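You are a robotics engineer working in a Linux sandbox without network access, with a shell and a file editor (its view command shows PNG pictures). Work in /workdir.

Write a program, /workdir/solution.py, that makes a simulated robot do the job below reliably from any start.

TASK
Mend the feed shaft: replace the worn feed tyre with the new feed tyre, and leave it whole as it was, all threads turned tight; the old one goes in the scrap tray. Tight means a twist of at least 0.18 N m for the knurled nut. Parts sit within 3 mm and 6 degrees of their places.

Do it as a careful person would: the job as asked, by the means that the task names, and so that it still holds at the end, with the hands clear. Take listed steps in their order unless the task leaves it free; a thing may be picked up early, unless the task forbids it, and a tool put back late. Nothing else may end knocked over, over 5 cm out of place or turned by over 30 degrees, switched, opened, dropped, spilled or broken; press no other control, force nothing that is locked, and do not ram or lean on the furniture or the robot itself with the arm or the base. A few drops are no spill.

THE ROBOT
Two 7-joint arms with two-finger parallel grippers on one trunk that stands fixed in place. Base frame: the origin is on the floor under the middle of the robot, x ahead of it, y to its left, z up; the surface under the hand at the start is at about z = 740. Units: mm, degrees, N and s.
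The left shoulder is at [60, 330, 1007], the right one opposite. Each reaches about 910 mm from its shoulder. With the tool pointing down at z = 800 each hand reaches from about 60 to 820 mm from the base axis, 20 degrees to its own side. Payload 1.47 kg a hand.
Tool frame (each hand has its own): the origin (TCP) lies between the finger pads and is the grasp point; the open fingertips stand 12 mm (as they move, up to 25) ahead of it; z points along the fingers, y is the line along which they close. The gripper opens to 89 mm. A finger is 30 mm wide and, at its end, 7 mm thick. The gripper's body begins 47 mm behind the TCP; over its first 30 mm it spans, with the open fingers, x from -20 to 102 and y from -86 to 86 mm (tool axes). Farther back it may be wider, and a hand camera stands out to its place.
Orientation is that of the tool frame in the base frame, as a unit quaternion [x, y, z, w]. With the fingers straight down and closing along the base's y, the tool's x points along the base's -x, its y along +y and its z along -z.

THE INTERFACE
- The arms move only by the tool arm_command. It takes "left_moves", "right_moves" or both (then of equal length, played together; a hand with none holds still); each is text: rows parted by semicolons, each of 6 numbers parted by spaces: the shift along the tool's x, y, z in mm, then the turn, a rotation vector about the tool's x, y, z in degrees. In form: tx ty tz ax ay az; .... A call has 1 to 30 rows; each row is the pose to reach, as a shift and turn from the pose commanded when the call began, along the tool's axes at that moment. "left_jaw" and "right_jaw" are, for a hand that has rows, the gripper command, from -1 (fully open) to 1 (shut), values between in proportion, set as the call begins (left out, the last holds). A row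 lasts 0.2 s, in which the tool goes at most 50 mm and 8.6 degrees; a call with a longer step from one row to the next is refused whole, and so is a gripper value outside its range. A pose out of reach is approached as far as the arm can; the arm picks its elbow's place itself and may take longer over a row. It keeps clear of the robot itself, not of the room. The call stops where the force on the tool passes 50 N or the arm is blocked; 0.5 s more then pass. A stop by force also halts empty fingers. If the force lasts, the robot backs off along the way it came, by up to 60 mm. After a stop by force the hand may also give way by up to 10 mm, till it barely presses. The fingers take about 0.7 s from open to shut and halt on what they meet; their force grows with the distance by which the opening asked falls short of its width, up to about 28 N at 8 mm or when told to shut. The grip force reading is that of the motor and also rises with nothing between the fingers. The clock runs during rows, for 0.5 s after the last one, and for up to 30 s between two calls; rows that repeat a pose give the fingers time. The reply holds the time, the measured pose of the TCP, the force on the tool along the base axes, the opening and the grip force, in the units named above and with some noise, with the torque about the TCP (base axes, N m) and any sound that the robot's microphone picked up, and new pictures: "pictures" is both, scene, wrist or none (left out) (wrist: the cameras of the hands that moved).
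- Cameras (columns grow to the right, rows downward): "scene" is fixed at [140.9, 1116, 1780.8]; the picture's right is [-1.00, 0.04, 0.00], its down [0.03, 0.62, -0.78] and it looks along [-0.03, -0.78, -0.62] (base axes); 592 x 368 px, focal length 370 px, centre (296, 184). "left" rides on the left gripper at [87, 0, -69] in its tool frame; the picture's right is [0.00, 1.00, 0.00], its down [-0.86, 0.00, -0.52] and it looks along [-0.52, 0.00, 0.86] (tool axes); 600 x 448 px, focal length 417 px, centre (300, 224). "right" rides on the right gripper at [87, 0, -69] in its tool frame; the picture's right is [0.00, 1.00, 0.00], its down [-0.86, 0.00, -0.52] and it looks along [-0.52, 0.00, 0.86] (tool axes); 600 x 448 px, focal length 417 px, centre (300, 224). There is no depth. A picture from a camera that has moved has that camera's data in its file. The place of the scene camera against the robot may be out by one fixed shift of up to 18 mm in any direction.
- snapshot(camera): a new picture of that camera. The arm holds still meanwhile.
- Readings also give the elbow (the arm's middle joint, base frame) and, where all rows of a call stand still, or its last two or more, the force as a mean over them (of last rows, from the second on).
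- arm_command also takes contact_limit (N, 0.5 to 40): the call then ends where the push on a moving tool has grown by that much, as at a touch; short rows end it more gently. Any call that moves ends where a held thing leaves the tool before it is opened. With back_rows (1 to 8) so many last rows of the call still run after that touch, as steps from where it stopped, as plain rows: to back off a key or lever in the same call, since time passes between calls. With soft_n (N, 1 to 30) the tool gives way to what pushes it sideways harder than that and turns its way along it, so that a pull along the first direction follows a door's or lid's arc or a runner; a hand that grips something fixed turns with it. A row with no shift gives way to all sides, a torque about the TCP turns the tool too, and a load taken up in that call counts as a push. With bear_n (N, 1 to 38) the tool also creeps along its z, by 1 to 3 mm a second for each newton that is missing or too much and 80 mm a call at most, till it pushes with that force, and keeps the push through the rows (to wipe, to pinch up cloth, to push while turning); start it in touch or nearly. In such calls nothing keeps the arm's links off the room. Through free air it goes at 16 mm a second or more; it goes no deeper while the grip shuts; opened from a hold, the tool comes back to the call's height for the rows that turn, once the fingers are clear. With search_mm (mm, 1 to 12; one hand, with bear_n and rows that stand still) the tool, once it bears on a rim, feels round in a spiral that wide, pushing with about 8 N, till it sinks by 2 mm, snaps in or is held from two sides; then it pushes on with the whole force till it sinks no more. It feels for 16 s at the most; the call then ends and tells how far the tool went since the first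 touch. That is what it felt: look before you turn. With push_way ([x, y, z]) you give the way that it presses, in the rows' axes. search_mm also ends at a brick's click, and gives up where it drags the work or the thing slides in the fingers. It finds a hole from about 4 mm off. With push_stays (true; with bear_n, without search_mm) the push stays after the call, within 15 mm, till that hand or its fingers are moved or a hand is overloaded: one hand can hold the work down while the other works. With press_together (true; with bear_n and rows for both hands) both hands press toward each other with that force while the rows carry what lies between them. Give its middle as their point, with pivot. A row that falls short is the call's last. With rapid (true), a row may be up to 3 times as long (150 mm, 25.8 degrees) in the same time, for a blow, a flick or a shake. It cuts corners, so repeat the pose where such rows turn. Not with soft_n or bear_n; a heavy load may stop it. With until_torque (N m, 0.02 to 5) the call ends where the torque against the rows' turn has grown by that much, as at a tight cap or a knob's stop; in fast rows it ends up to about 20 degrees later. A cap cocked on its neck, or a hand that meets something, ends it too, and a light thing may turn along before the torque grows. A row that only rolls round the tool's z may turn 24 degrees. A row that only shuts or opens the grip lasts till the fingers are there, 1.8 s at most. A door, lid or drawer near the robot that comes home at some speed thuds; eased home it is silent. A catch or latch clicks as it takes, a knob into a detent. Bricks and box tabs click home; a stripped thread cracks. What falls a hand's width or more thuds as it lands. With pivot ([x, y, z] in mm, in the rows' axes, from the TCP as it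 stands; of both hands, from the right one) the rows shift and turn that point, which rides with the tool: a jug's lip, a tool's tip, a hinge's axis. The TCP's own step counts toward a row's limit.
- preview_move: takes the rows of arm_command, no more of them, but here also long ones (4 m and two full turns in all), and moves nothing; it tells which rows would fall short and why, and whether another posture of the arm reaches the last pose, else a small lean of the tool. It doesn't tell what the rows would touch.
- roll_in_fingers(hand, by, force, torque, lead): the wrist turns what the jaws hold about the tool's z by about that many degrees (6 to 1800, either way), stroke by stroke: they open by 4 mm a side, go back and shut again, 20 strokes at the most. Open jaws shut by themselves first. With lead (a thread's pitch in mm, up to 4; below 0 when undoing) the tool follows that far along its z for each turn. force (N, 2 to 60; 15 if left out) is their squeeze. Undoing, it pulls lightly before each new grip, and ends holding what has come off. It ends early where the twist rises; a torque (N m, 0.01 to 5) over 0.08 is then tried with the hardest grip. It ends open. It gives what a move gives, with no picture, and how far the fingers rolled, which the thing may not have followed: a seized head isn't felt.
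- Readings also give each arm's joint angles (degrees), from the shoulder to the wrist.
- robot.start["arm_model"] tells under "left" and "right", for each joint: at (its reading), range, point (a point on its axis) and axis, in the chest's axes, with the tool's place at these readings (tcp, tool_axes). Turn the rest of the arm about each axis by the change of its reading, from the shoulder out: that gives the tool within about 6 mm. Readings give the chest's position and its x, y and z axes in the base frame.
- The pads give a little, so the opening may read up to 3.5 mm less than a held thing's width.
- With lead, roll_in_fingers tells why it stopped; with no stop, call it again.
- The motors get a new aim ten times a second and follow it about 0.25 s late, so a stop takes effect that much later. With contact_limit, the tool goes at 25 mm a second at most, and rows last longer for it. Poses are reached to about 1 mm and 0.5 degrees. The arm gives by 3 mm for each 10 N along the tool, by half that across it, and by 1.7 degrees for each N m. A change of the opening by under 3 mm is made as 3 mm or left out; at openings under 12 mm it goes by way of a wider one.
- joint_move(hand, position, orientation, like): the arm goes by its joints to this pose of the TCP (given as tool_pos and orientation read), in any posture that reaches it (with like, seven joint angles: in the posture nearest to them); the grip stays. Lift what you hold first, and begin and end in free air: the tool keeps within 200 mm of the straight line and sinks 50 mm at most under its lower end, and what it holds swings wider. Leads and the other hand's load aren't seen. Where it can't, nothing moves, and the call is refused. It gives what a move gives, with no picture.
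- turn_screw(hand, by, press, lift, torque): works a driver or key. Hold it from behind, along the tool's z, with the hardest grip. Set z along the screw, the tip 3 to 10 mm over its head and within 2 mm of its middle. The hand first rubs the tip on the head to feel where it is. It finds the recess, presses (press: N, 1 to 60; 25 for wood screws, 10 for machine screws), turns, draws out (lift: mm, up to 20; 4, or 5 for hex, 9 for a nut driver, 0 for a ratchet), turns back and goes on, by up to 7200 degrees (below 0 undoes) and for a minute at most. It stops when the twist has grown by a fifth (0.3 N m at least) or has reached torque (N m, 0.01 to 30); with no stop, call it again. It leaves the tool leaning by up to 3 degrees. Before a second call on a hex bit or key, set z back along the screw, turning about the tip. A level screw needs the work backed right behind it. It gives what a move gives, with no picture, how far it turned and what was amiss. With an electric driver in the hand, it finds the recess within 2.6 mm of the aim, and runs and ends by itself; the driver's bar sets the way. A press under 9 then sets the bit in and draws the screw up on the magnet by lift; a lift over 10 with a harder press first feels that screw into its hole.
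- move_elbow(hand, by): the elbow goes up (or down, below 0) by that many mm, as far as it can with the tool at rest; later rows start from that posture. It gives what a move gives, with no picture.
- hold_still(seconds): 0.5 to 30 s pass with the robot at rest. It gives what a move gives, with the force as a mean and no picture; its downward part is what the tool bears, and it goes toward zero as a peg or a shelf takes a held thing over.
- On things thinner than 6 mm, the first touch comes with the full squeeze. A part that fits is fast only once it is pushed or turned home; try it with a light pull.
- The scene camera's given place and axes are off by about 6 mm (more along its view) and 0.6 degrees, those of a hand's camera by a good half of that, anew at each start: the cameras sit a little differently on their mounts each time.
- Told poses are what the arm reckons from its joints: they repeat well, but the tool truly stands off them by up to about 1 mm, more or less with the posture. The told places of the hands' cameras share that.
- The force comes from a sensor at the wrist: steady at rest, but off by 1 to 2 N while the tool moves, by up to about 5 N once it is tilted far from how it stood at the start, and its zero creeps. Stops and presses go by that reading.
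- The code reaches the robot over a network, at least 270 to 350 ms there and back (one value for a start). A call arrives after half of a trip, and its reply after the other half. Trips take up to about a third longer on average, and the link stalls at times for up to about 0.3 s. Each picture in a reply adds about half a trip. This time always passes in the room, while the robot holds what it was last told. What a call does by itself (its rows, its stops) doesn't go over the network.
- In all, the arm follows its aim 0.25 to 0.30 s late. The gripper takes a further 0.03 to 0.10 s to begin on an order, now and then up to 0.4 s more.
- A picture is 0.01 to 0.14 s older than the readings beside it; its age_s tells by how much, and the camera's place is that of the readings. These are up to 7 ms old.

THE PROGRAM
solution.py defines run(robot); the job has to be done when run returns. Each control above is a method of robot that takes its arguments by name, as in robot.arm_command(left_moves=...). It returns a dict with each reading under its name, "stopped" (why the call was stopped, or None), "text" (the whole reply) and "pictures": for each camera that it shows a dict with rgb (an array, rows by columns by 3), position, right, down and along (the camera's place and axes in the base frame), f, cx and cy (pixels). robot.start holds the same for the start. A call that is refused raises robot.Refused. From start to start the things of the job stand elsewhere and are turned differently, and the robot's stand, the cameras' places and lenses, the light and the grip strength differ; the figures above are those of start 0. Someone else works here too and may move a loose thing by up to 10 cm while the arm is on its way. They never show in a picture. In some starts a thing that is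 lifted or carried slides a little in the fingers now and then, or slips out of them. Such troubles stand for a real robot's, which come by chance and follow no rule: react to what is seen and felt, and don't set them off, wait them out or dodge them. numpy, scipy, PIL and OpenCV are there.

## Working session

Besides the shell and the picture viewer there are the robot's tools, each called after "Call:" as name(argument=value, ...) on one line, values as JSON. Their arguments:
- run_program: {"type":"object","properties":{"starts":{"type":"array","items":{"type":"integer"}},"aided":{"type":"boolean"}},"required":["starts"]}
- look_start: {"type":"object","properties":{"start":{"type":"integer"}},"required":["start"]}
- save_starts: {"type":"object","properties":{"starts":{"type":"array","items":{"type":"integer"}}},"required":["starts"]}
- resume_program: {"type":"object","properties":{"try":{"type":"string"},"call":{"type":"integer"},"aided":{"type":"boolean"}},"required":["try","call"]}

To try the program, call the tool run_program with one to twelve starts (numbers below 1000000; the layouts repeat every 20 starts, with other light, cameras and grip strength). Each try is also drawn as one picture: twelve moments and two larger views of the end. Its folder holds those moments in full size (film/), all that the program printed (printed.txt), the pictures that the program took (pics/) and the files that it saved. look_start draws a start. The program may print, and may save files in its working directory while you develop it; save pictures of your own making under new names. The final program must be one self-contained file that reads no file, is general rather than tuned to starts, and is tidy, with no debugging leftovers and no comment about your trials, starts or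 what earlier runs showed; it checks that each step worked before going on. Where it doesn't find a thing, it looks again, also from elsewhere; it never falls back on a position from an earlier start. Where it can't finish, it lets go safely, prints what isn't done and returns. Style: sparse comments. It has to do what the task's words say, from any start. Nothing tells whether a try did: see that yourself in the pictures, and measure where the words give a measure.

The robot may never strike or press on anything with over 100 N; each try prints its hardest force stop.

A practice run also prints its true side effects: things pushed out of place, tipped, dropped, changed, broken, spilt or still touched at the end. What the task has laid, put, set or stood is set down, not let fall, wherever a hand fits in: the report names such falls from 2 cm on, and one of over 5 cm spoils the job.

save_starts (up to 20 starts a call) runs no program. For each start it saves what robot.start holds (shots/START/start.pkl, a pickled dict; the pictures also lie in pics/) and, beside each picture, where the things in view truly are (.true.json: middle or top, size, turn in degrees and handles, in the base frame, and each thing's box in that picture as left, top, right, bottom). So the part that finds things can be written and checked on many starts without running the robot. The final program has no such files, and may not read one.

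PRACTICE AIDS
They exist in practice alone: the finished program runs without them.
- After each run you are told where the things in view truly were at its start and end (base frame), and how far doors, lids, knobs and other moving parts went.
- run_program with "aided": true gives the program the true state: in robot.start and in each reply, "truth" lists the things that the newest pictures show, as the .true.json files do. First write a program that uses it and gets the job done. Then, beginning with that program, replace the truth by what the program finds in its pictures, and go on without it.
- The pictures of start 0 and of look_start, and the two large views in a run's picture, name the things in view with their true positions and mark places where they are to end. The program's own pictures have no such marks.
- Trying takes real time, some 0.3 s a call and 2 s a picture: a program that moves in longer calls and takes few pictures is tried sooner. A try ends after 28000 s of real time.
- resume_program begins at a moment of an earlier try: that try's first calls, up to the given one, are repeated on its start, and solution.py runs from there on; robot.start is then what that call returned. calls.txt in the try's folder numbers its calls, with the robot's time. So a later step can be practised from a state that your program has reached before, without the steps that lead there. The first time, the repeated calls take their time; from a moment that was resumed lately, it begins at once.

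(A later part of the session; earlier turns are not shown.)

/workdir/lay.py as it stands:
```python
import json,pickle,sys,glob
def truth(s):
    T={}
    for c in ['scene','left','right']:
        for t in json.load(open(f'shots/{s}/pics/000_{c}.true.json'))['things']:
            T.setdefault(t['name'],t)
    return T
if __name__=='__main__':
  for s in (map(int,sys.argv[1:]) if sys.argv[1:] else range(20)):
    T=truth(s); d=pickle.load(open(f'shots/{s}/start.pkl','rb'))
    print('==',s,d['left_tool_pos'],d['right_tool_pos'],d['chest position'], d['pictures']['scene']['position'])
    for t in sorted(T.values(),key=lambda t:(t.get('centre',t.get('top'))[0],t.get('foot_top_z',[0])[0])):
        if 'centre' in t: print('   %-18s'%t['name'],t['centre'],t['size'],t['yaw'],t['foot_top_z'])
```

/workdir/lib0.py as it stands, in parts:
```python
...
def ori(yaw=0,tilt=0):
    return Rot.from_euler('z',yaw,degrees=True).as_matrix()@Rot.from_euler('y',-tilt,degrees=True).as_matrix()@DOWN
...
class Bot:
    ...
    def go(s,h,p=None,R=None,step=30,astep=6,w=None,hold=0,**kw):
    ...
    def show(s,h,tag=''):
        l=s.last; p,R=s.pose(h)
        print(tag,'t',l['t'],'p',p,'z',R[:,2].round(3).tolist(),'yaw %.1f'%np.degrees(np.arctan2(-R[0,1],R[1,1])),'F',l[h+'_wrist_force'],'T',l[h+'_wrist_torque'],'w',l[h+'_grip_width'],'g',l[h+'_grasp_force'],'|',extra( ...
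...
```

View /workdir/v/a.png

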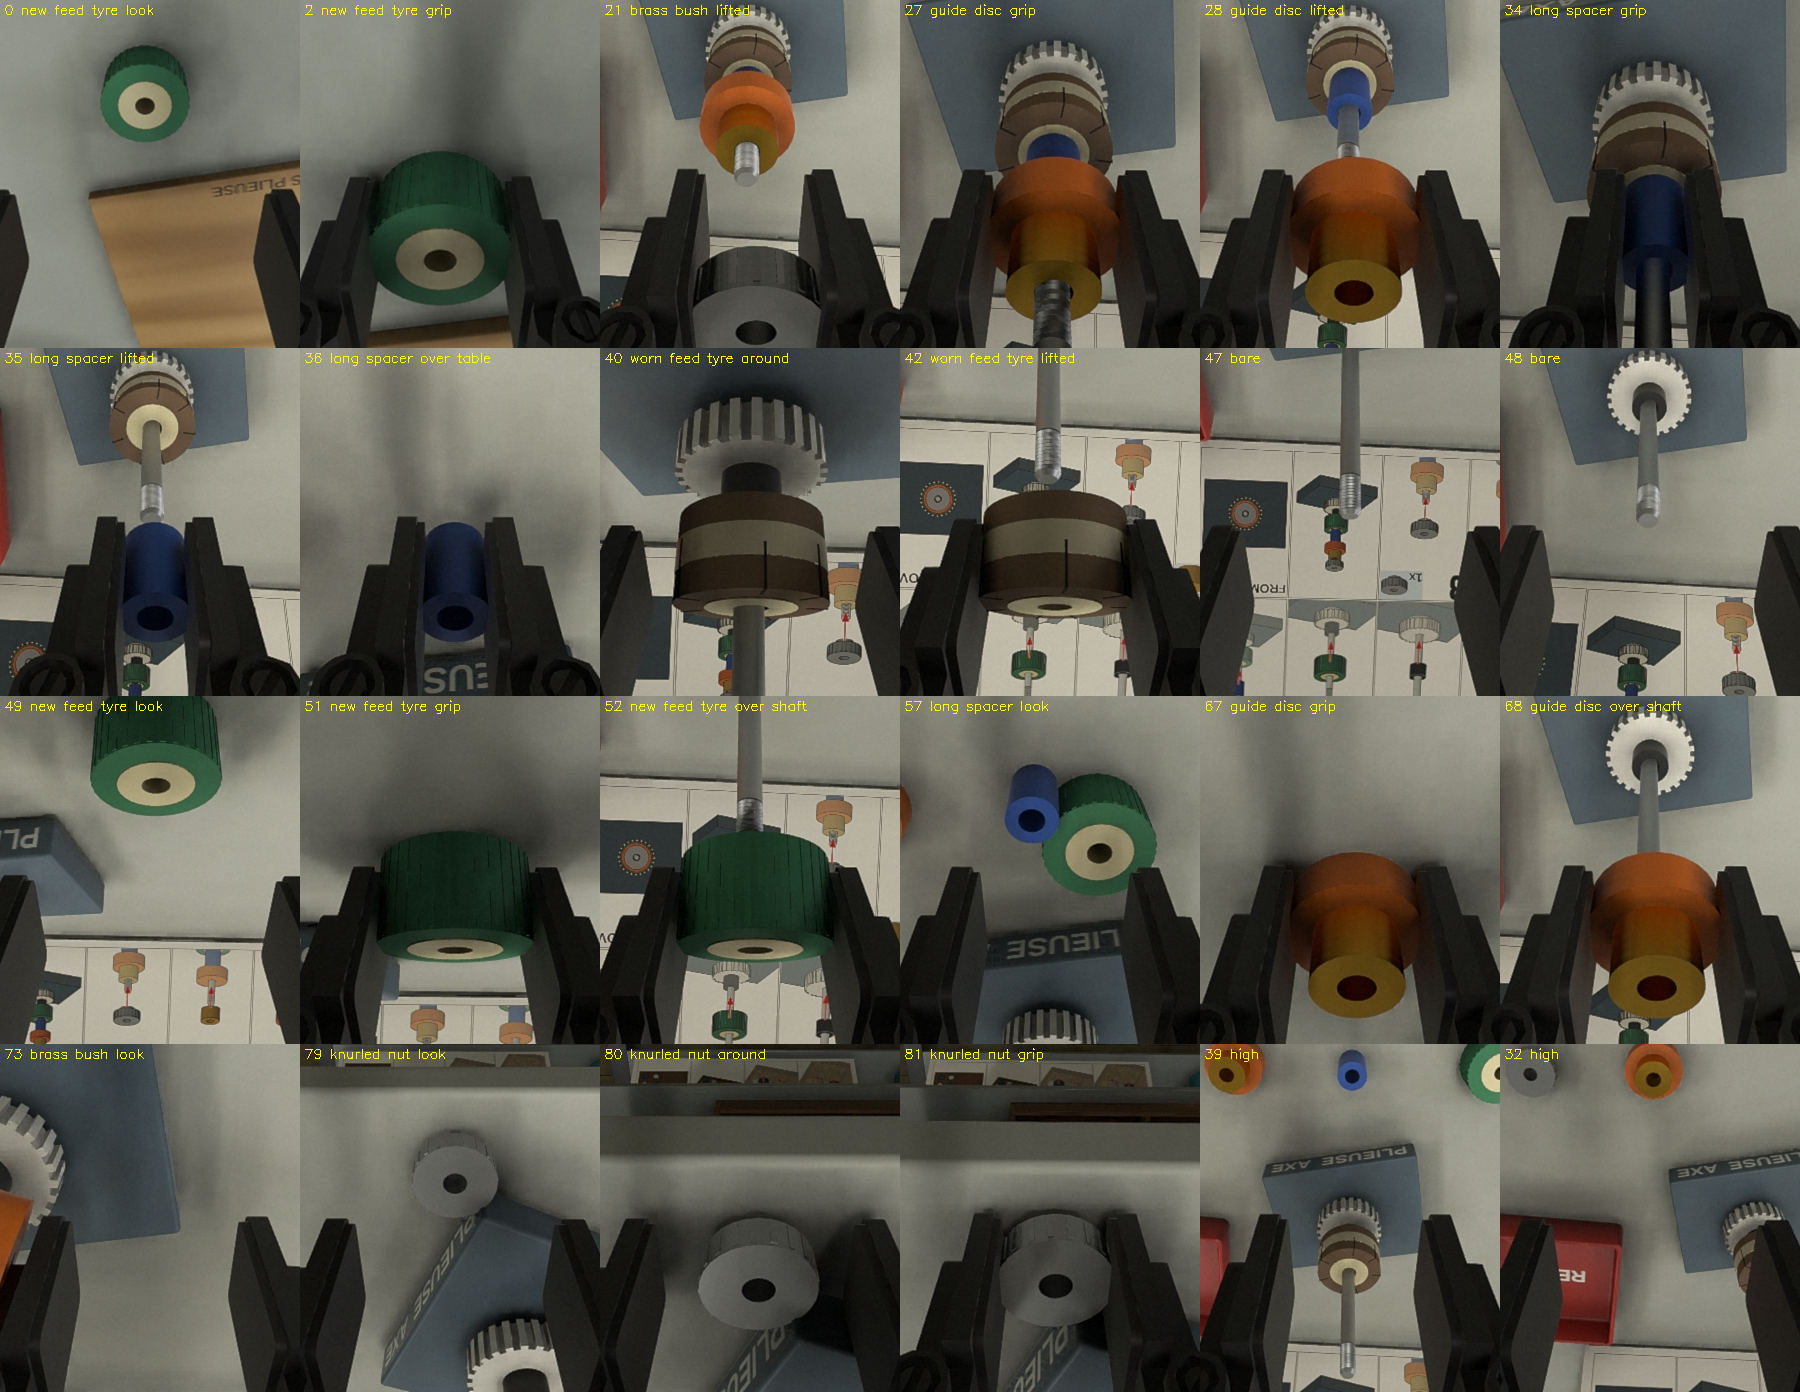

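```bash
cd /workdir; cat > vis.py <<'E'
import numpy as np, cv2
from scipy.spatial.transform import Rotation as Rot
UP=np.array([0,0,1.])
def unit(v): return v/np.linalg.norm(v,axis=-1,keepdims=True)
def rot(v): return cv2.Rodrigues(np.radians(np.asarray(v,float)))[0]
def finger_reach(w): return np.sqrt(55**2-(w/2-8.9)**2)-29.8

class View:
    def __init__(s,pic,tool,width,fix=np.zeros(6)):
        s.rgb=pic['rgb']; s.img=cv2.GaussianBlur(s.rgb.astype(np.float32),(0,0),0.7)
        s.f=pic['f']; s.c=np.array([pic['cx'],pic['cy']])-0.5
        s.p0=np.array(pic['position'],float)
        u,_,vt=np.linalg.svd(np.array([pic['right'],pic['down'],pic['along']],float).T); s.R0=u@vt
        s.tool=tool; s.width=width; s.mount(fix)
    def mount(s,fix):
        s.p=s.p0+s.R0@fix[:3]; s.R=s.R0@rot(fix[3:])
    def project(s,P):
        q=(P-s.p)@s.R
        return s.c+s.f*q[...,:2]/np.maximum(q[...,2:],1)
    def on_plane(s,uv,z):
        d=np.concatenate([(np.asarray(uv,float)-s.c)/s.f,np.ones(np.shape(uv)[:-1]+(1,))],-1)@s.R.T
        return s.p+d*((z-s.p[2])/np.minimum(d[...,2],-1e-6))[...,None]
    def sample(s,uv,img=None):
        m=uv.astype(np.float32)
        return cv2.remap(s.img if img is None else img,m[...,0],m[...,1],cv2.INTER_LINEAR,borderMode=cv2.BORDER_REPLICATE)
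    def free(s,P,margin=1.0):
        uv=s.project(P); H,W=s.rgb.shape[:2]
        ok=(uv[:,0]>4)&(uv[:,0]<W-5)&(uv[:,1]>4)&(uv[:,1]<H-5)
        p,R=s.tool; Q=(P-p)@R; e=(s.p-p)@R; t=finger_reach(s.width); y=s.width/2
        for side in(1,-1):
            m=np.array([1,side,1])
            for lo,hi in(([-15,y,-60],[15,y+7,t]),([-15,y,-60],[15,y+13,t-18]),([-20,y-3,-80],[20,y+35,t-52])):
                ok&=~hits_box(Q*m,e*m,np.array(lo)-margin,np.array(hi)+margin)
        return ok
def hits_box(P,e,lo,hi):
    d=e-P; d=np.where(abs(d)<1e-9,1e-9,d); a,b=(lo-P)/d,(hi-P)/d
    return np.maximum(np.minimum(a,b).max(1),0)<np.minimum(np.maximum(a,b).min(1),1)
def hits_cylinder(P,e,r,z0,z1):
    d=e-P; dz=np.where(abs(d[:,2])<1e-9,1e-9,d[:,2]); a,b=(z0-P[:,2])/dz,(z1-P[:,2])/dz
    t0,t1=np.maximum(np.minimum(a,b),0),np.minimum(np.maximum(a,b),1)
    t=np.clip(-(P[:,:2]*d[:,:2]).sum(1)/np.maximum((d[:,:2]**2).sum(1),1e-9),t0,t1)
    return (t0<t1)&(np.linalg.norm(P[:,:2]+t[:,None]*d[:,:2],axis=1)<r)
E
cat > dims.py <<'E'
# free-dimension bundle adjustment, development only
import pickle,sys
from vis import *
from scipy.optimize import least_squares
np.set_printoptions(suppress=True,linewidth=200,precision=2)
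log=pickle.load(open('runs/006_start0/log.pkl','rb'))
D=dict(px=45,py=55,pz=760,gear=22,ss=8.2,tyre=19.5,hub=10.5,ls=8.2,disc=16.7,bush=10.3,nut=14,ring=3.45,z1=794,z2=818,z3=844,z4=857,z5=872,z6=887)
def model(D,e):
    cyl=[(D['gear'],768,780,0),(D['ss'],780,D['z1'],1),(D['tyre'],D['z1'],D['z2'],1),(D['ls'],D['z2'],D['z3'],1),(D['disc'],D['z3'],D['z4'],1),(D['bush'],D['z4'],D['z5'],1),(D['nut'],D['z5'],D['z6'],1)]
    P=[];T=[]
    def circ(r,z,n=48):
        a=np.arange(n)*2*np.pi/n; P.append(np.c_[r*np.cos(a),r*np.sin(a),0*a+z]); T.append(np.c_[-np.sin(a),np.cos(a),0*a])
    def line(a,b,n):
        a,b=np.array(a,float),np.array(b,float); P.append(a+np.outer((np.arange(n)+.5)/n,b-a)); T.append(np.tile(unit(b-a),(n,1)))
    for r,z0,z1,use in cyl:
        if not use: continue
        circ(r,z0); circ(r,z1)
        for s in(1,-1):
            a=np.arctan2(e[1],e[0])+s*np.arccos(min(1,r/np.hypot(*e[:2]))); line([r*np.cos(a),r*np.sin(a),z0],[r*np.cos(a),r*np.sin(a),z1],6)
    circ(D['hub'],D['z2']); circ(D['ring']+.45,D['z6'],24)
    c=[(D['px'],D['py']),(-D['px'],D['py']),(-D['px'],-D['py']),(D['px'],-D['py'])]
    for i in range(4):
        line(c[i]+(D['pz'],),c[i-1]+(D['pz'],),25); line(c[i]+(740,),c[i-1]+(740,),25)
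    P,T=np.vstack(P),np.vstack(T); ok=np.ones(len(P),bool)
    for r,z0,z1,_ in cyl: ok&=~hits_cylinder(P,e,r-.15,z0+.15,z1-.15)
    ok&=~hits_box(P,e,np.array([-D['px'],-D['py'],740])+.1,np.array([D['px'],D['py'],D['pz']])-.1)
    return P,T,ok
def edges(v,P,T,L):
    uv=v.project(P); t=unit(v.project(P+.2*T)-uv); n=t[:,::-1]*[1,-1]
    s=np.arange(-L-1,L+1.01,.5)
    prof=np.mean([v.sample(uv[:,None]+s[None,:,None]*n[:,None]+k*t[:,None]) for k in(-1,0,1)],0)
    g=np.linalg.norm(prof[:,2:]-prof[:,:-2],axis=2); s=s[1:-1]
    pk=(g[:,1:-1]>=g[:,2:])&(g[:,1:-1]>g[:,:-2])
    sc=pk*np.sqrt(g[:,1:-1])*np.exp(-.5*(s[1:-1]/(.6*L))**2); k=sc.argmax(1)+1; i=np.arange(len(P))
    a,b,c=g[i,k-1],g[i,k],g[i,k+1]; off=s[k]+.25*(a-c)/np.minimum(a-2*b+c,-1e-6)
    return uv+np.clip(off,-L,L)[:,None]*n,n,np.clip((b-2)/10,0,1)*(sc.max(1)>0)
ids=[6,7,8,9,10,11,12]
V=[View(log[i]['pic'],log[i]['pose'],log[i]['w']) for i in ids]
keys=list(D); x=np.r_[np.zeros(6),605,40,0,[D[k] for k in keys]]
def place(x,v):
    v.mount(x[:6]); R=rot([0,0,x[8]]); o=np.array([x[6],x[7],0]); P,T,ok=model(dict(zip(keys,x[9:])),(v.p-o)@R)
    return P@R.T+o,T@R.T,ok
for it,L in enumerate([14,10,8,6,4,3,3,2.5,2,2,2]):
    M=[]
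    for v in V:
        P,T,ok=place(x,v); ok&=v.free(P,3); M.append((ok,)+edges(v,P[ok],T[ok],L))
    free=np.arange(9 if it<3 else len(x)); free=free[free!=9+keys.index('z6')]
    def res(y):
        z=x.copy(); z[free]=y
        return np.concatenate([w*((v.project(place(z,v)[0][ok])-q)*n).sum(1) for v,(ok,q,n,w) in zip(V,M)])
    r=least_squares(res,x[free],loss='cauchy',f_scale=L/5,max_nfev=6); x[free]=r.x
    print(L,x[:9],np.median(abs(r.fun[r.fun!=0])))
print({k:round(float(a),2) for k,a in zip(keys,x[9:])})
ims=[]
for v in V[:6]:
    P,T,ok=place(x,v); ok&=v.free(P,1); im=cv2.resize(v.rgb[...,::-1],None,fx=2,fy=2,interpolation=cv2.INTER_CUBIC)
    for u in v.project(P[ok]): cv2.circle(im,tuple(np.round((u*2+.5)*8).astype(int)),8,(255,0,255),-1,cv2.LINE_AA,3)
    ims.append(im[0:700,300:900])
cv2.imwrite('v/a.png',np.vstack([np.hstack(ims[:3]),np.hstack(ims[3:])]))
E
time python3 dims.py
```

```text
14 [ -0.6    2.79   9.76   0.62  -0.04  -0.11 604.9   39.68  -0.19] 1.876013237272694
10 [ -1.57   4.12  12.69   0.87   0.15  -0.25 604.84  39.58  -0.06] 1.356234672593626
8 [ -2.03   4.35  13.19   0.89   0.27  -0.34 604.87  39.57   0.01] 1.1859917816467116
6 [ -2.03   4.35  13.19   0.89   0.27  -0.34 604.87  39.57   0.01] 1.0439260229468235
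4 [ -2.03   4.35  13.19   0.89   0.27  -0.34 604.87  39.57   0.01] 0.9227079898118844
3 [ -2.03   4.35  13.19   0.89   0.27  -0.34 604.87  39.57   0.01] 0.8398357406258563
3 [ -2.03   4.35  13.19   0.89   0.27  -0.34 604.87  39.57   0.01] 0.8398357406258563
2.5 [ -2.03   4.35  13.19   0.89   0.27  -0.34 604.87  39.57   0.01] 0.7786183276097361
2 [ -2.03   4.35  13.19   0.89   0.27  -0.34 604.87  39.57   0.01] 0.6938610677829591
2 [ -2.03   4.35  13.19   0.89   0.27  -0.34 604.87  39.57   0.01] 0.6938610677829591
2 [ -2.03   4.35  13.19   0.89   0.27  -0.34 604.87  39.57   0.01] 0.6938610677829591
{'px': 45.0, 'py': 55.0, 'pz': 760.0, 'gear': 22.0, 'ss': 8.2, 'tyre': 19.5, 'hub': 10.5, 'ls': 8.2, 'disc': 16.7, 'bush': 10.3, 'nut': 14.0, 'ring': 3.45, 'z1': 794.0, 'z2': 818.0, 'z3': 844.0, 'z4': 857.0, 'z5': 872.0, 'z6': 887.0}/workdir/dims.py:19: RuntimeWarning: invalid value encountered in arccos
  a=np.arctan2(e[1],e[0])+s*np.arccos(min(1,r/np.hypot(*e[:2]))); line([r*np.cos(a),r*np.sin(a),z0],[r*np.cos(a),r*np.sin(a),z1],6)

real	0m6.678s
user	0m8.837s
sys	0m0.290s
```

View /workdir/v/a.png

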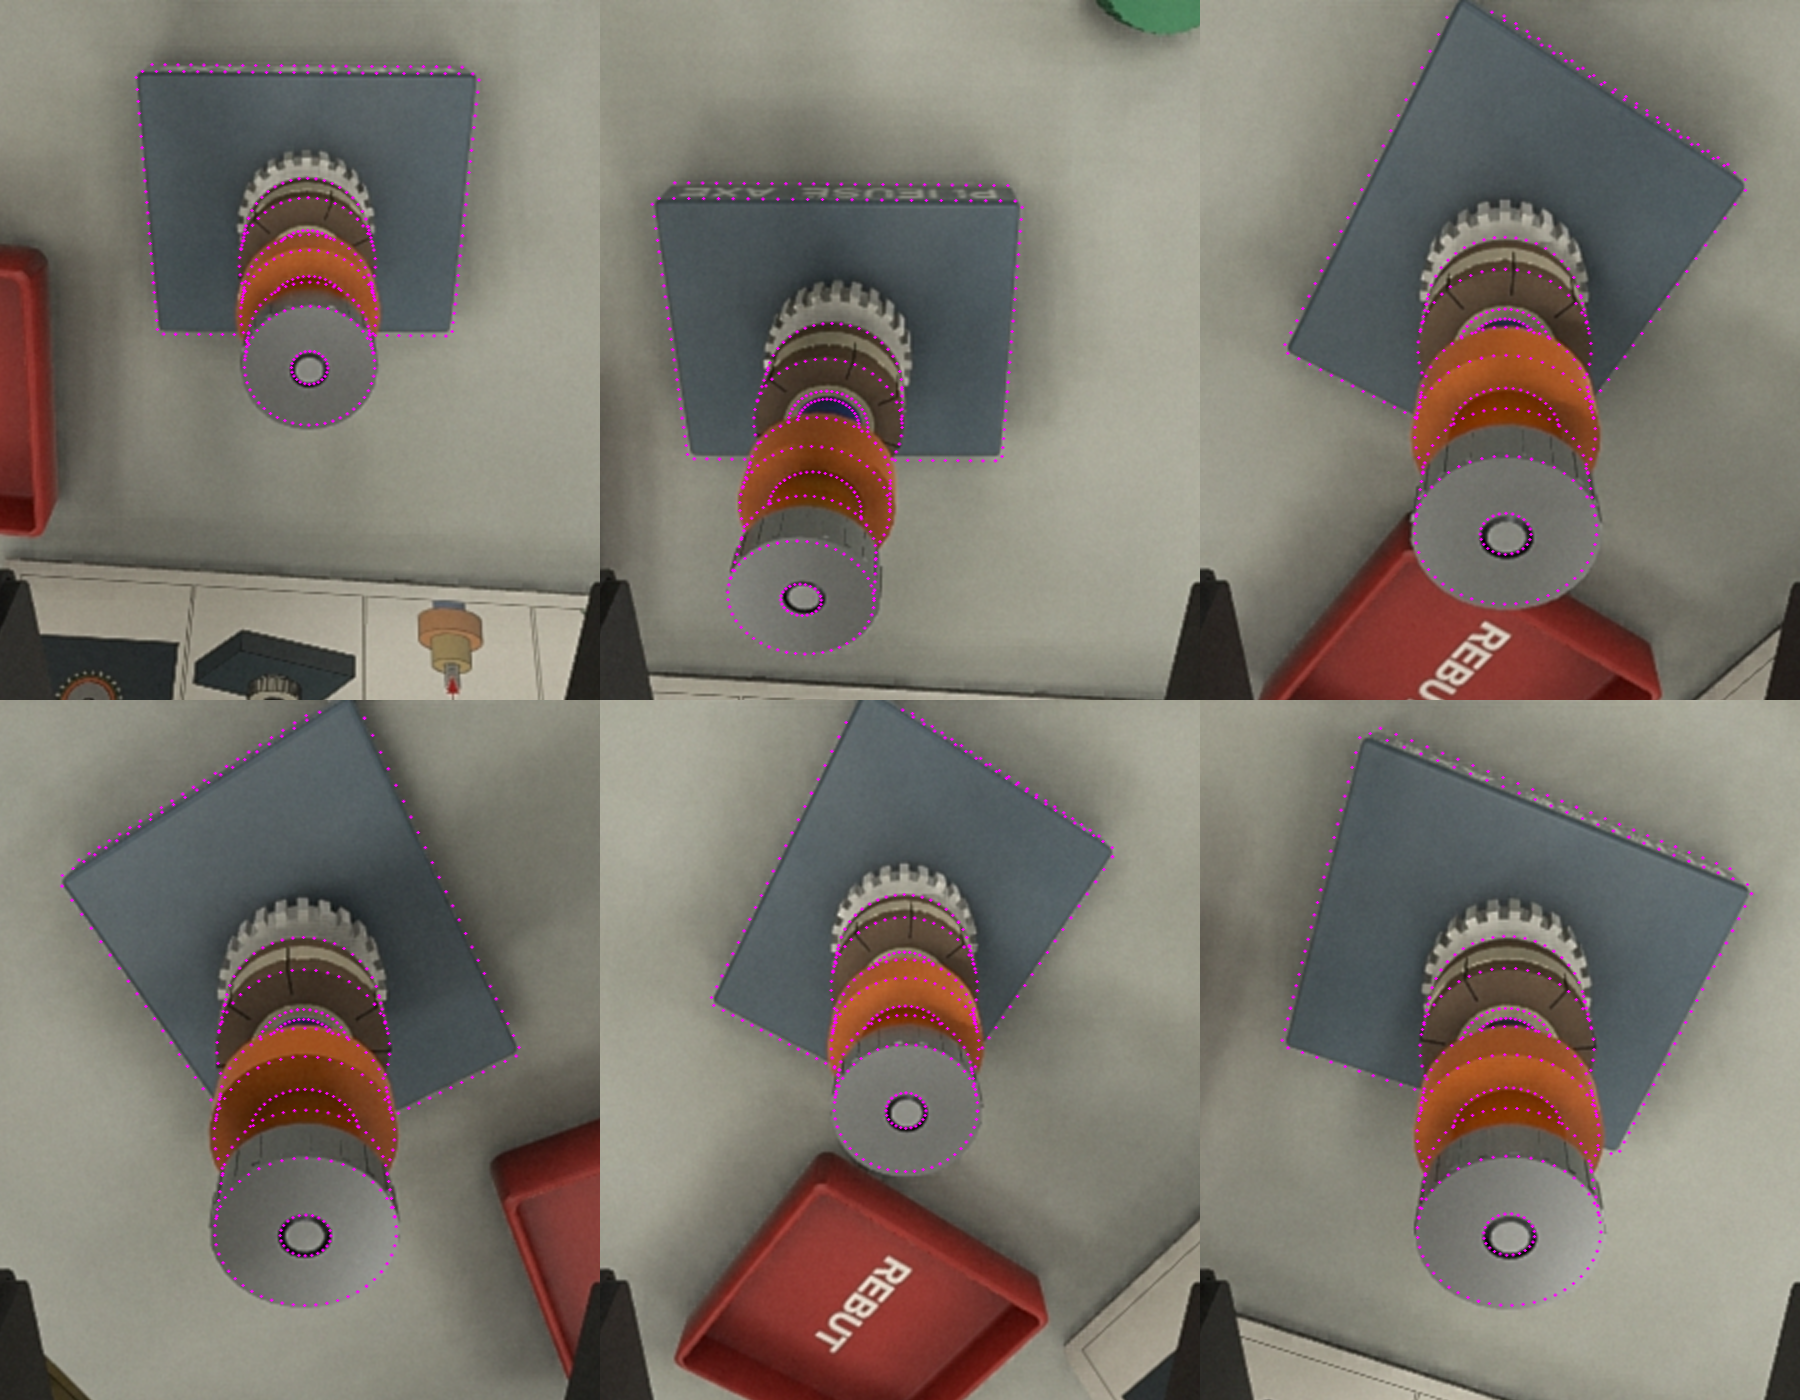

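```bash
cd /workdir; python3 - <<'E'
s=open('dims.py').read()
s=s[:s.index("ids=[6,7")]
s+='''
import json
def fromfile(f,w=88.8):
    pic=json.load(open(f+'.json')); pic['rgb']=cv2.imread(f+'.png')[...,::-1].copy()
    Rc=np.array([pic['right'],pic['down'],pic['along']]).T
    M=np.array([[0,1,0],[-.856,0,-.517],[-.517,0,.856]]).T
    R=Rc@M.T; return View(pic,(np.array(pic['position'])-R@[86.5,0,-69.5],R),w)
class V2(View):
    k1=0
    def project(s,P):
        q=(P-s.p)@s.R; u=q[...,:2]/np.maximum(q[...,2:],1)
        return s.c+s.f*s.fs*u*(1+s.k1*(u**2).sum(-1,keepdims=True))
ids=[6,7,8,9,10,11,12]
V=[View(log[i]['pic'],log[i]['pose'],log[i]['w']) for i in ids]+[fromfile('runs/002_start0/pics/%03d_right'%i) for i in(5,8,12,15,19,22,0)]
for v in V: v.__class__=V2
D.update(fs=0,k1=0); D['pz']=758
keys=list(D); x=np.r_[np.zeros(6),605,40,0,[D[k] for k in keys]]
sig=np.r_[[5]*3,[1]*3,20,20,10,[1.]*len(keys)]; sig[9+keys.index('z6')]=.2; sig[-2:]=float(sys.argv[1]); sig[11]=5
def place(x,v):
    v.mount(x[:6]); v.fs=1+x[-2]/100; v.k1=x[-1]/100; R=rot([0,0,x[8]]); o=np.array([x[6],x[7],0]); P,T,ok=model(dict(zip(keys,x[9:])),(v.p-o)@R)
    return P@R.T+o,T@R.T,ok
x0=x.copy()
for it,L in enumerate([14,10,8,6,6,4,4,3,3,2.5,2,2,2]):
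    M=[]
    for v in V:
        P,T,ok=place(x,v); ok&=v.free(P,3); M.append((ok,)+edges(v,P[ok],T[ok],L))
    W=np.concatenate([m[3] for m in M])
    def res(z): return np.concatenate([((v.project(place(z,v)[0][ok])-q)*n).sum(1) for v,(ok,q,n,w) in zip(V,M)])
    r=res(x); J=np.array([(res(x+.01*e)-r)/.01 for e in np.eye(len(x))]).T; d=0*x
    for k in range(6):
        w=W/(1+((r+J@d)/(L/5))**2)/(L/2)**2
        d=-np.linalg.solve((J.T*w)@J+np.diag(sig**-2),(J.T*w)@r+(x-x0)/sig**2)
    x=x+d
print(L,x[:9],np.median(abs((r+J@d)[W>.5])))
print({k:round(float(a),2) for k,a in zip(keys,x[9:])})
'''
open('dims.py','w').write(s)
E
python3 dims.py 0.001 & python3 dims.py 5; wait
```

```text
2 [ -2.08   1.27   8.9   -0.03   0.27  -0.18 604.98  39.75  -0.01] 0.31269646936024936
{'px': 44.42, 'py': 54.6, 'pz': 761.71, 'gear': 22.0, 'ss': 8.71, 'tyre': 19.98, 'hub': 8.81, 'ls': 8.8, 'disc': 17.96, 'bush': 10.91, 'nut': 15.05, 'ring': 2.6, 'z1': 794.57, 'z2': 817.86, 'z3': 843.89, 'z4': 856.93, 'z5': 876.94, 'z6': 886.95, 'fs': 0.0, 'k1': -0.0}
2 [ -2.13   1.24   8.77  -0.03   0.29  -0.19 604.97  39.75  -0.01] 0.3072682582934796
{'px': 44.44, 'py': 54.57, 'pz': 761.71, 'gear': 22.0, 'ss': 8.71, 'tyre': 19.97, 'hub': 8.81, 'ls': 8.8, 'disc': 17.95, 'bush': 10.9, 'nut': 15.05, 'ring': 2.61, 'z1': 794.55, 'z2': 817.83, 'z3': 843.86, 'z4': 856.92, 'z5': 876.92, 'z6': 886.92, 'fs': 0.17, 'k1': -0.37}
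```

```bash
cd /workdir; python3 - <<'E'
import pickle,cv2,numpy as np
log=pickle.load(open('runs/006_start0/log.pkl','rb'))
def c(im,x,y,g=1):
    im=im[y-70:y+70,x-70:x+70].astype(float); im=np.clip(255*(im/255)**g,0,255).astype(np.uint8)
    return cv2.resize(im,None,fx=3,fy=3,interpolation=cv2.INTER_CUBIC)
L=lambda i:log[i]['pic']['rgb'][...,::-1]
a=[c(cv2.imread('runs/002_start0/pics/012_right.png'),300,330),c(L(80),305,330,.7),c(L(42),298,200),c(L(48),298,250),c(L(21),296,255),c(L(35),301,235),c(L(79),305,230),c(L(13),302,335)]
cv2.imwrite('v/a.png',np.vstack([np.hstack(a[:4]),np.hstack(a[4:])]))
E
```

```text
(no output)
```

View /workdir/v/a.png

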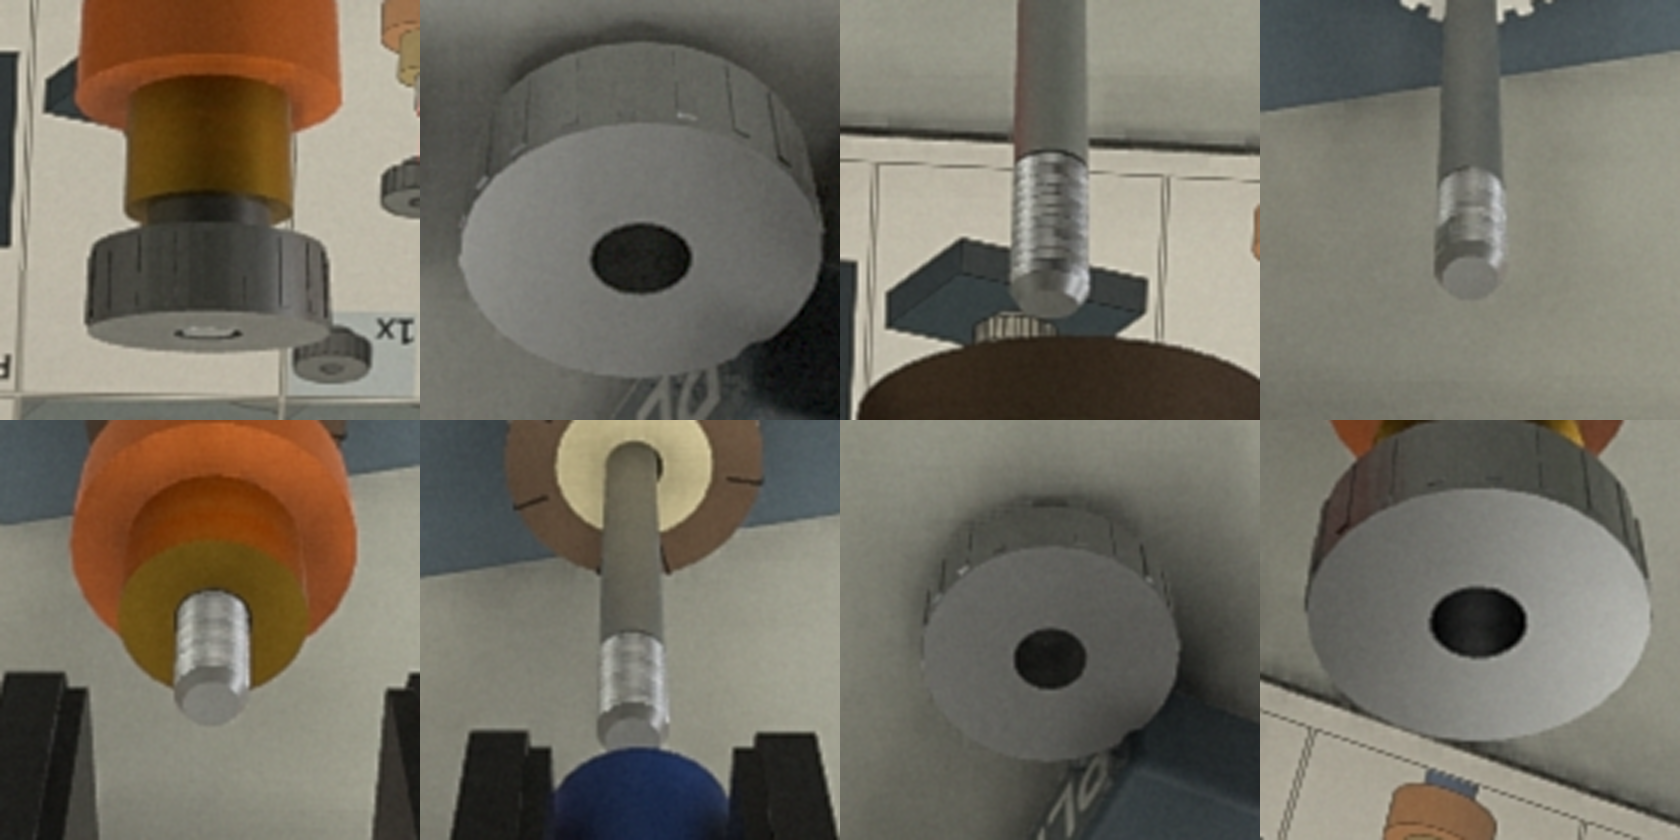

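```bash
cd /workdir; cat > col.py <<'E'
import pickle,json
from vis import *
from lay import truth
import collections
C=collections.defaultdict(list)
for s in range(20):
    d=pickle.load(open(f'shots/{s}/start.pkl','rb')); T=truth(s)
    for h in('left','right'):
        v=View(d['pictures'][h],(np.array(d[h+'_tool_pos']),Rot.from_quat(d[h+'_orientation']).as_matrix()),88.8)
        S=np.array(T['knurled nut']['centre'][:2]+[0])
        px=v.img[::4,::4].reshape(-1,3); sat=1-px.min(1)/np.maximum(px.max(1),1); m=(sat<.25)&(px.max(1)>np.percentile(px.max(1),40)); wb=np.median(px[m],0)
        C['wb'].append(wb)
        def add(n,P):
            P=np.array(P,float).reshape(-1,3); ok=v.free(P,5)
            if ok.any(): C[n].append(np.median(v.sample(v.project(P[ok])[None])[0],0)/wb)
        e=unit((v.p-S)*[1,1,0])
        add('plate',[S+[-30,30,762],S+[-30,-30,762]]); add('disc',S+e*18+[0,0,852]); add('nut',S+e*9+[0,0,887])
        add('bush',S+e*11+[0,0,862]); add('spacer',S+e*9+[0,0,825]); add('worn',S+e*16+[0,0,818])
        q=np.array(T['new feed tyre']['centre']); add('green',q+[[15.5,0,12],[-15.5,0,12],[0,15.5,12],[0,-15.5,12]]); add('hub',q+[[8,0,12],[-8,0,12],[0,8,12],[0,-8,12]])
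        add('greenside',q+unit((v.p-q)*[1,1,0])*20)
        if 'scrap tray' in T: add('tray',np.array(T['scrap tray']['centre'])+[[25,25,-10],[25,-25,-10],[-15,25,-10]])
        if 'folder parts board' in T: add('board',np.array(T['folder parts board']['centre'])+[[-60,-60,4],[0,-60,4]])
        add('table',S+[-120,0,740]); add('table',S+[-120,-150,740]); add('table',S+[-120,150,740]); add('table',S+[0,-300,740]); add('table',S+[100,200,740])
np.set_printoptions(suppress=True,linewidth=200,precision=2)
print('wb',np.percentile(C.pop('wb'),[0,50,100],axis=0).tolist())
for n,c in C.items():
    hsv=cv2.cvtColor(np.array(c,np.float32)[None],cv2.COLOR_RGB2HSV)[0]
    if n in('tray',): hsv[:,0]=(hsv[:,0]+180)%360-180
    print('%-10s'%n,len(c),*[np.percentile(hsv[:,k],[0,10,50,90,100]) for k in range(3)])
E
python3 col.py
python3 - <<'E'
import pickle,cv2,numpy as np
from vis import *
np.set_printoptions(suppress=True,linewidth=200,precision=2)
log=pickle.load(open('runs/006_start0/log.pkl','rb'))
fix=np.array([-2.08,1.27,8.9,-0.03,0.27,-0.18])
# radial colour profiles on the top faces
for i,name,c,z in [(57,'spacer',(497,40),766),(49,'tyre',(495,130),764),(79,'nut',(454,-183),755),(65,'bush',(496,-35),768),(39,'worn',(606.5,39),818)]:
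    e=log[i]; v=View(e['pic'],e['pose'],e['w'],fix)
    g=np.stack(np.meshgrid(np.arange(-25,25.01,.125),np.arange(-25,25.01,.125),indexing='ij'),-1)
    im=v.sample(v.project(np.concatenate([g+c,np.full(g.shape[:2]+(1,),z)],-1)),v.rgb)
    for k in range(0,401,40): im[k,:]=im[k,:]//2+100; im[:,k]=im[:,k]//2+100
    log[i]['out']=im
cv2.imwrite('v/a.png',np.hstack([log[i]['out'] for i in(57,49,79,65,39)])[...,::-1])
E
```

```text
wb [[112.49579620361328, 106.56237030029297, 92.28556823730469], [143.75151824951172, 144.21295928955078, 133.2801742553711], [213.984375, 207.58395385742188, 188.09298706054688]]
plate      40 [211.11 211.93 213.43 215.13 216.32] [0.2  0.21 0.23 0.24 0.26] [0.62 0.64 0.66 0.69 0.71]
worn       38 [ 21.    22.07  24.99  34.62 246.23] [0.09 0.2  0.33 0.37 0.4 ] [0.36 0.46 0.51 0.65 1.09]
green      31 [135.21 140.01 144.01 147.22 148.96] [0.13 0.26 0.37 0.42 0.45] [0.59 0.67 0.72 0.78 0.84]
hub        30 [ 40.89  42.7   51.46 107.56 146.43] [0.13 0.16 0.17 0.21 0.41] [0.77 0.92 1.18 1.27 1.35]
greenside  31 [134.52 140.57 144.31 148.85 153.44] [0.02 0.45 0.5  0.53 0.61] [0.2  0.26 0.33 0.43 0.75]
tray       21 [-0.45  0.45  1.6   2.48  3.91] [0.55 0.61 0.66 0.68 0.69] [0.8  0.87 0.91 0.98 1.03]
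table      151 [  1.44  21.46 138.35 316.41 359.99] [0.   0.   0.01 0.02 0.03] [0.86 0.94 1.01 1.07 1.14]
disc       30 [  9.56  19.62  22.57  23.15 226.25] [0.51 0.69 0.8  0.83 0.84] [0.64 0.75 0.92 1.11 1.41]
nut        18 [ 16.11 216.25 229.36 238.54 289.96] [0.01 0.03 0.06 0.07 0.08] [0.51 0.54 0.89 1.19 1.23]
bush       23 [21.25 21.75 25.19 27.77 33.86] [0.77 0.8  0.96 0.99 0.99] [0.63 0.66 0.7  0.95 1.21]
spacer     34 [  9.28  24.24 225.46 247.82 345.46] [0.02 0.13 0.55 0.69 0.73] [0.22 0.34 0.45 0.79 1.02]
board      2 [28.63 28.65 28.73 28.82 28.84] [0.43 0.43 0.44 0.44 0.45] [0.98 0.99 1.   1.02 1.02]
```

View /workdir/v/a.png

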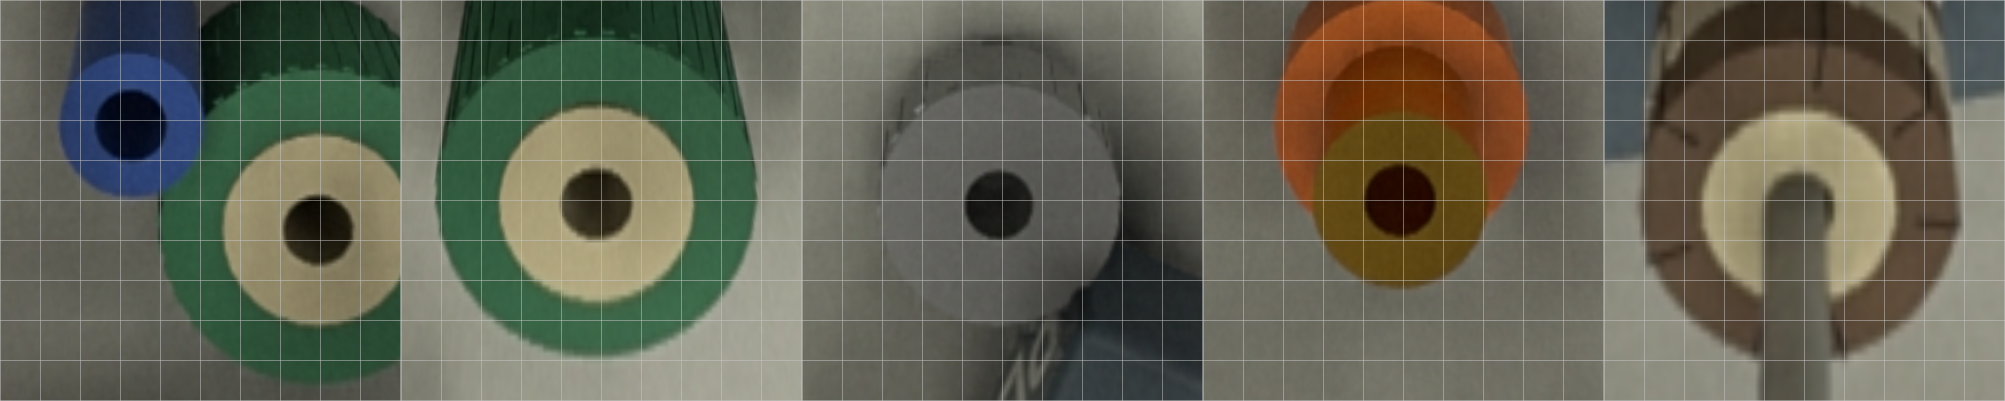

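```bash
cd /workdir; python3 - <<'E'
import pickle
for s in range(20):
    d=pickle.load(open(f'shots/{s}/start.pkl','rb')); print(s,d['left_joint angles'],d['right_joint angles'])
E
cat > solution.py <<'E'
import sys,time; sys.path.insert(0,'/workdir')
from lib0 import *
def run(robot):
    b=Bot(robot); h='right'; t0=time.time(); print('T0',t0)
    def prev(p,R,h='right'):
        p0,R0=b.cmd[h]; row=np.r_[R0.T@(np.array(p)-p0),Rot.from_matrix(R0.T@R).as_rotvec(degrees=True)]
        r=robot.preview_move(**{h+'_moves':' '.join('%.2f'%v for v in row)}); print(p,{k:v for k,v in r.items() if k not in('truth',)})
    prev([500,-100,900],ori(-20)); prev([567,367,770],ori(0)); prev([500,-400,800],ori(60)); prev([400,100,1100],ori(0))
    b.go('left',[300,450,1100]); b.show('left')
    for p,yaw,t in [([380,-20,990],-10,0),([380,-20,990],-10,30),([330,-160,920],-25,30),([330,-160,800],-25,30),([330,-60,800],-10,30),([330,-60,1000],-10,0),([330,-300,1000],-40,0),([330,-300,790],-40,0),([330,-300,790],-60,-45),([400,-300,790],-120,-45),([400,-300,790],-170,-45)]:
        if p[2]<900 and robot.start['t']>=0 and abs(p[0]-330)<1 and p[1]>-100: p[1]=-120
        b.go(h,p,ori(yaw,t),hold=1); b.show(h,str((yaw,t))); print('     ',b.last['right_joint angles'])
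    print('T1',time.time())
E
```

```text
0 [84.9, -44.2, -43.4, 114.0, -29.2, 99.8, -134.5] [30.2, -5.3, 0.0, 109.7, 0.0, 75.6, -149.9]
1 [40.3, -15.9, 6.2, 102.7, 1.7, 93.1, -133.7] [91.5, -43.8, -56.1, 118.4, -35.0, 89.8, -135.4]
2 [48.6, -17.5, -11.0, 107.0, -3.6, 90.2, -141.9] [58.0, -22.3, -19.5, 109.6, -7.3, 91.4, -140.3]
3 [68.1, -30.9, -26.7, 111.5, -13.4, 96.5, -136.8] [56.2, -20.9, -17.9, 110.1, -6.3, 89.8, -140.6]
4 [52.7, -9.3, -22.9, 113.0, -3.7, 75.5, -149.1] [58.1, -27.5, -21.1, 120.9, -9.6, 85.1, -139.8]
5 [42.0, -3.1, 0.8, 90.7, 0.0, 92.4, -137.2] [-60.7, -28.0, 39.8, 121.9, 17.4, 80.5, 152.7]
6 [40.2, -15.1, 6.7, 102.0, 1.7, 93.0, -133.3] [76.5, -39.4, -41.5, 118.5, -25.0, 92.7, -139.5]
7 [34.0, -9.8, 5.6, 111.1, 1.0, 78.6, -140.6] [74.2, -40.9, -41.6, 123.6, -25.9, 89.3, -139.4]
8 [65.6, -27.7, -25.3, 112.1, -11.5, 93.2, -137.7] [65.7, -32.7, -25.4, 113.7, -13.5, 96.2, -137.5]
9 [69.2, -31.7, -28.4, 118.6, -14.5, 90.0, -135.4] [61.1, -21.5, -21.5, 106.0, -7.7, 94.2, -139.7]
10 [39.5, -18.3, -3.8, 117.6, -1.2, 80.6, -144.0] [63.4, -32.7, -24.5, 118.0, -13.0, 92.2, -138.1]
11 [37.6, -15.9, 8.5, 103.1, 2.3, 92.6, -134.1] [72.0, -50.0, -38.6, 125.3, -28.8, 96.7, -138.9]
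12 [39.4, -18.3, -3.9, 117.9, -1.2, 80.4, -144.0] [61.0, -26.0, -22.2, 115.4, -9.7, 88.8, -139.1]
13 [39.3, -16.2, -3.5, 104.9, -0.9, 91.2, -144.1] [77.4, -38.0, -41.4, 115.2, -24.2, 94.7, -139.6]
14 [51.9, -19.0, -14.1, 114.4, -4.6, 84.0, -141.0] [63.5, -33.3, -24.3, 116.2, -13.1, 94.6, -138.2]
15 [27.5, -4.9, 2.8, 109.0, 0.1, 76.0, -149.9] [-67.3, -37.7, 45.2, 124.0, 26.0, 85.1, 149.1]
16 [54.0, -22.1, -16.6, 112.1, -6.2, 89.2, -141.3] [64.4, -29.1, -25.3, 119.2, -12.0, 87.5, -137.5]
17 [34.1, -9.5, 5.4, 105.7, 0.9, 83.8, -140.7] [74.8, -42.5, -41.1, 122.3, -26.4, 92.2, -139.2]
18 [48.5, -15.8, -10.2, 116.5, -2.9, 79.1, -140.8] [72.9, -43.3, -41.2, 125.8, -27.0, 89.6, -139.4]
19 [37.3, -5.7, 4.8, 102.5, 0.5, 83.1, -138.0] [76.3, -39.9, -41.5, 119.1, -25.2, 92.8, -139.3]
```

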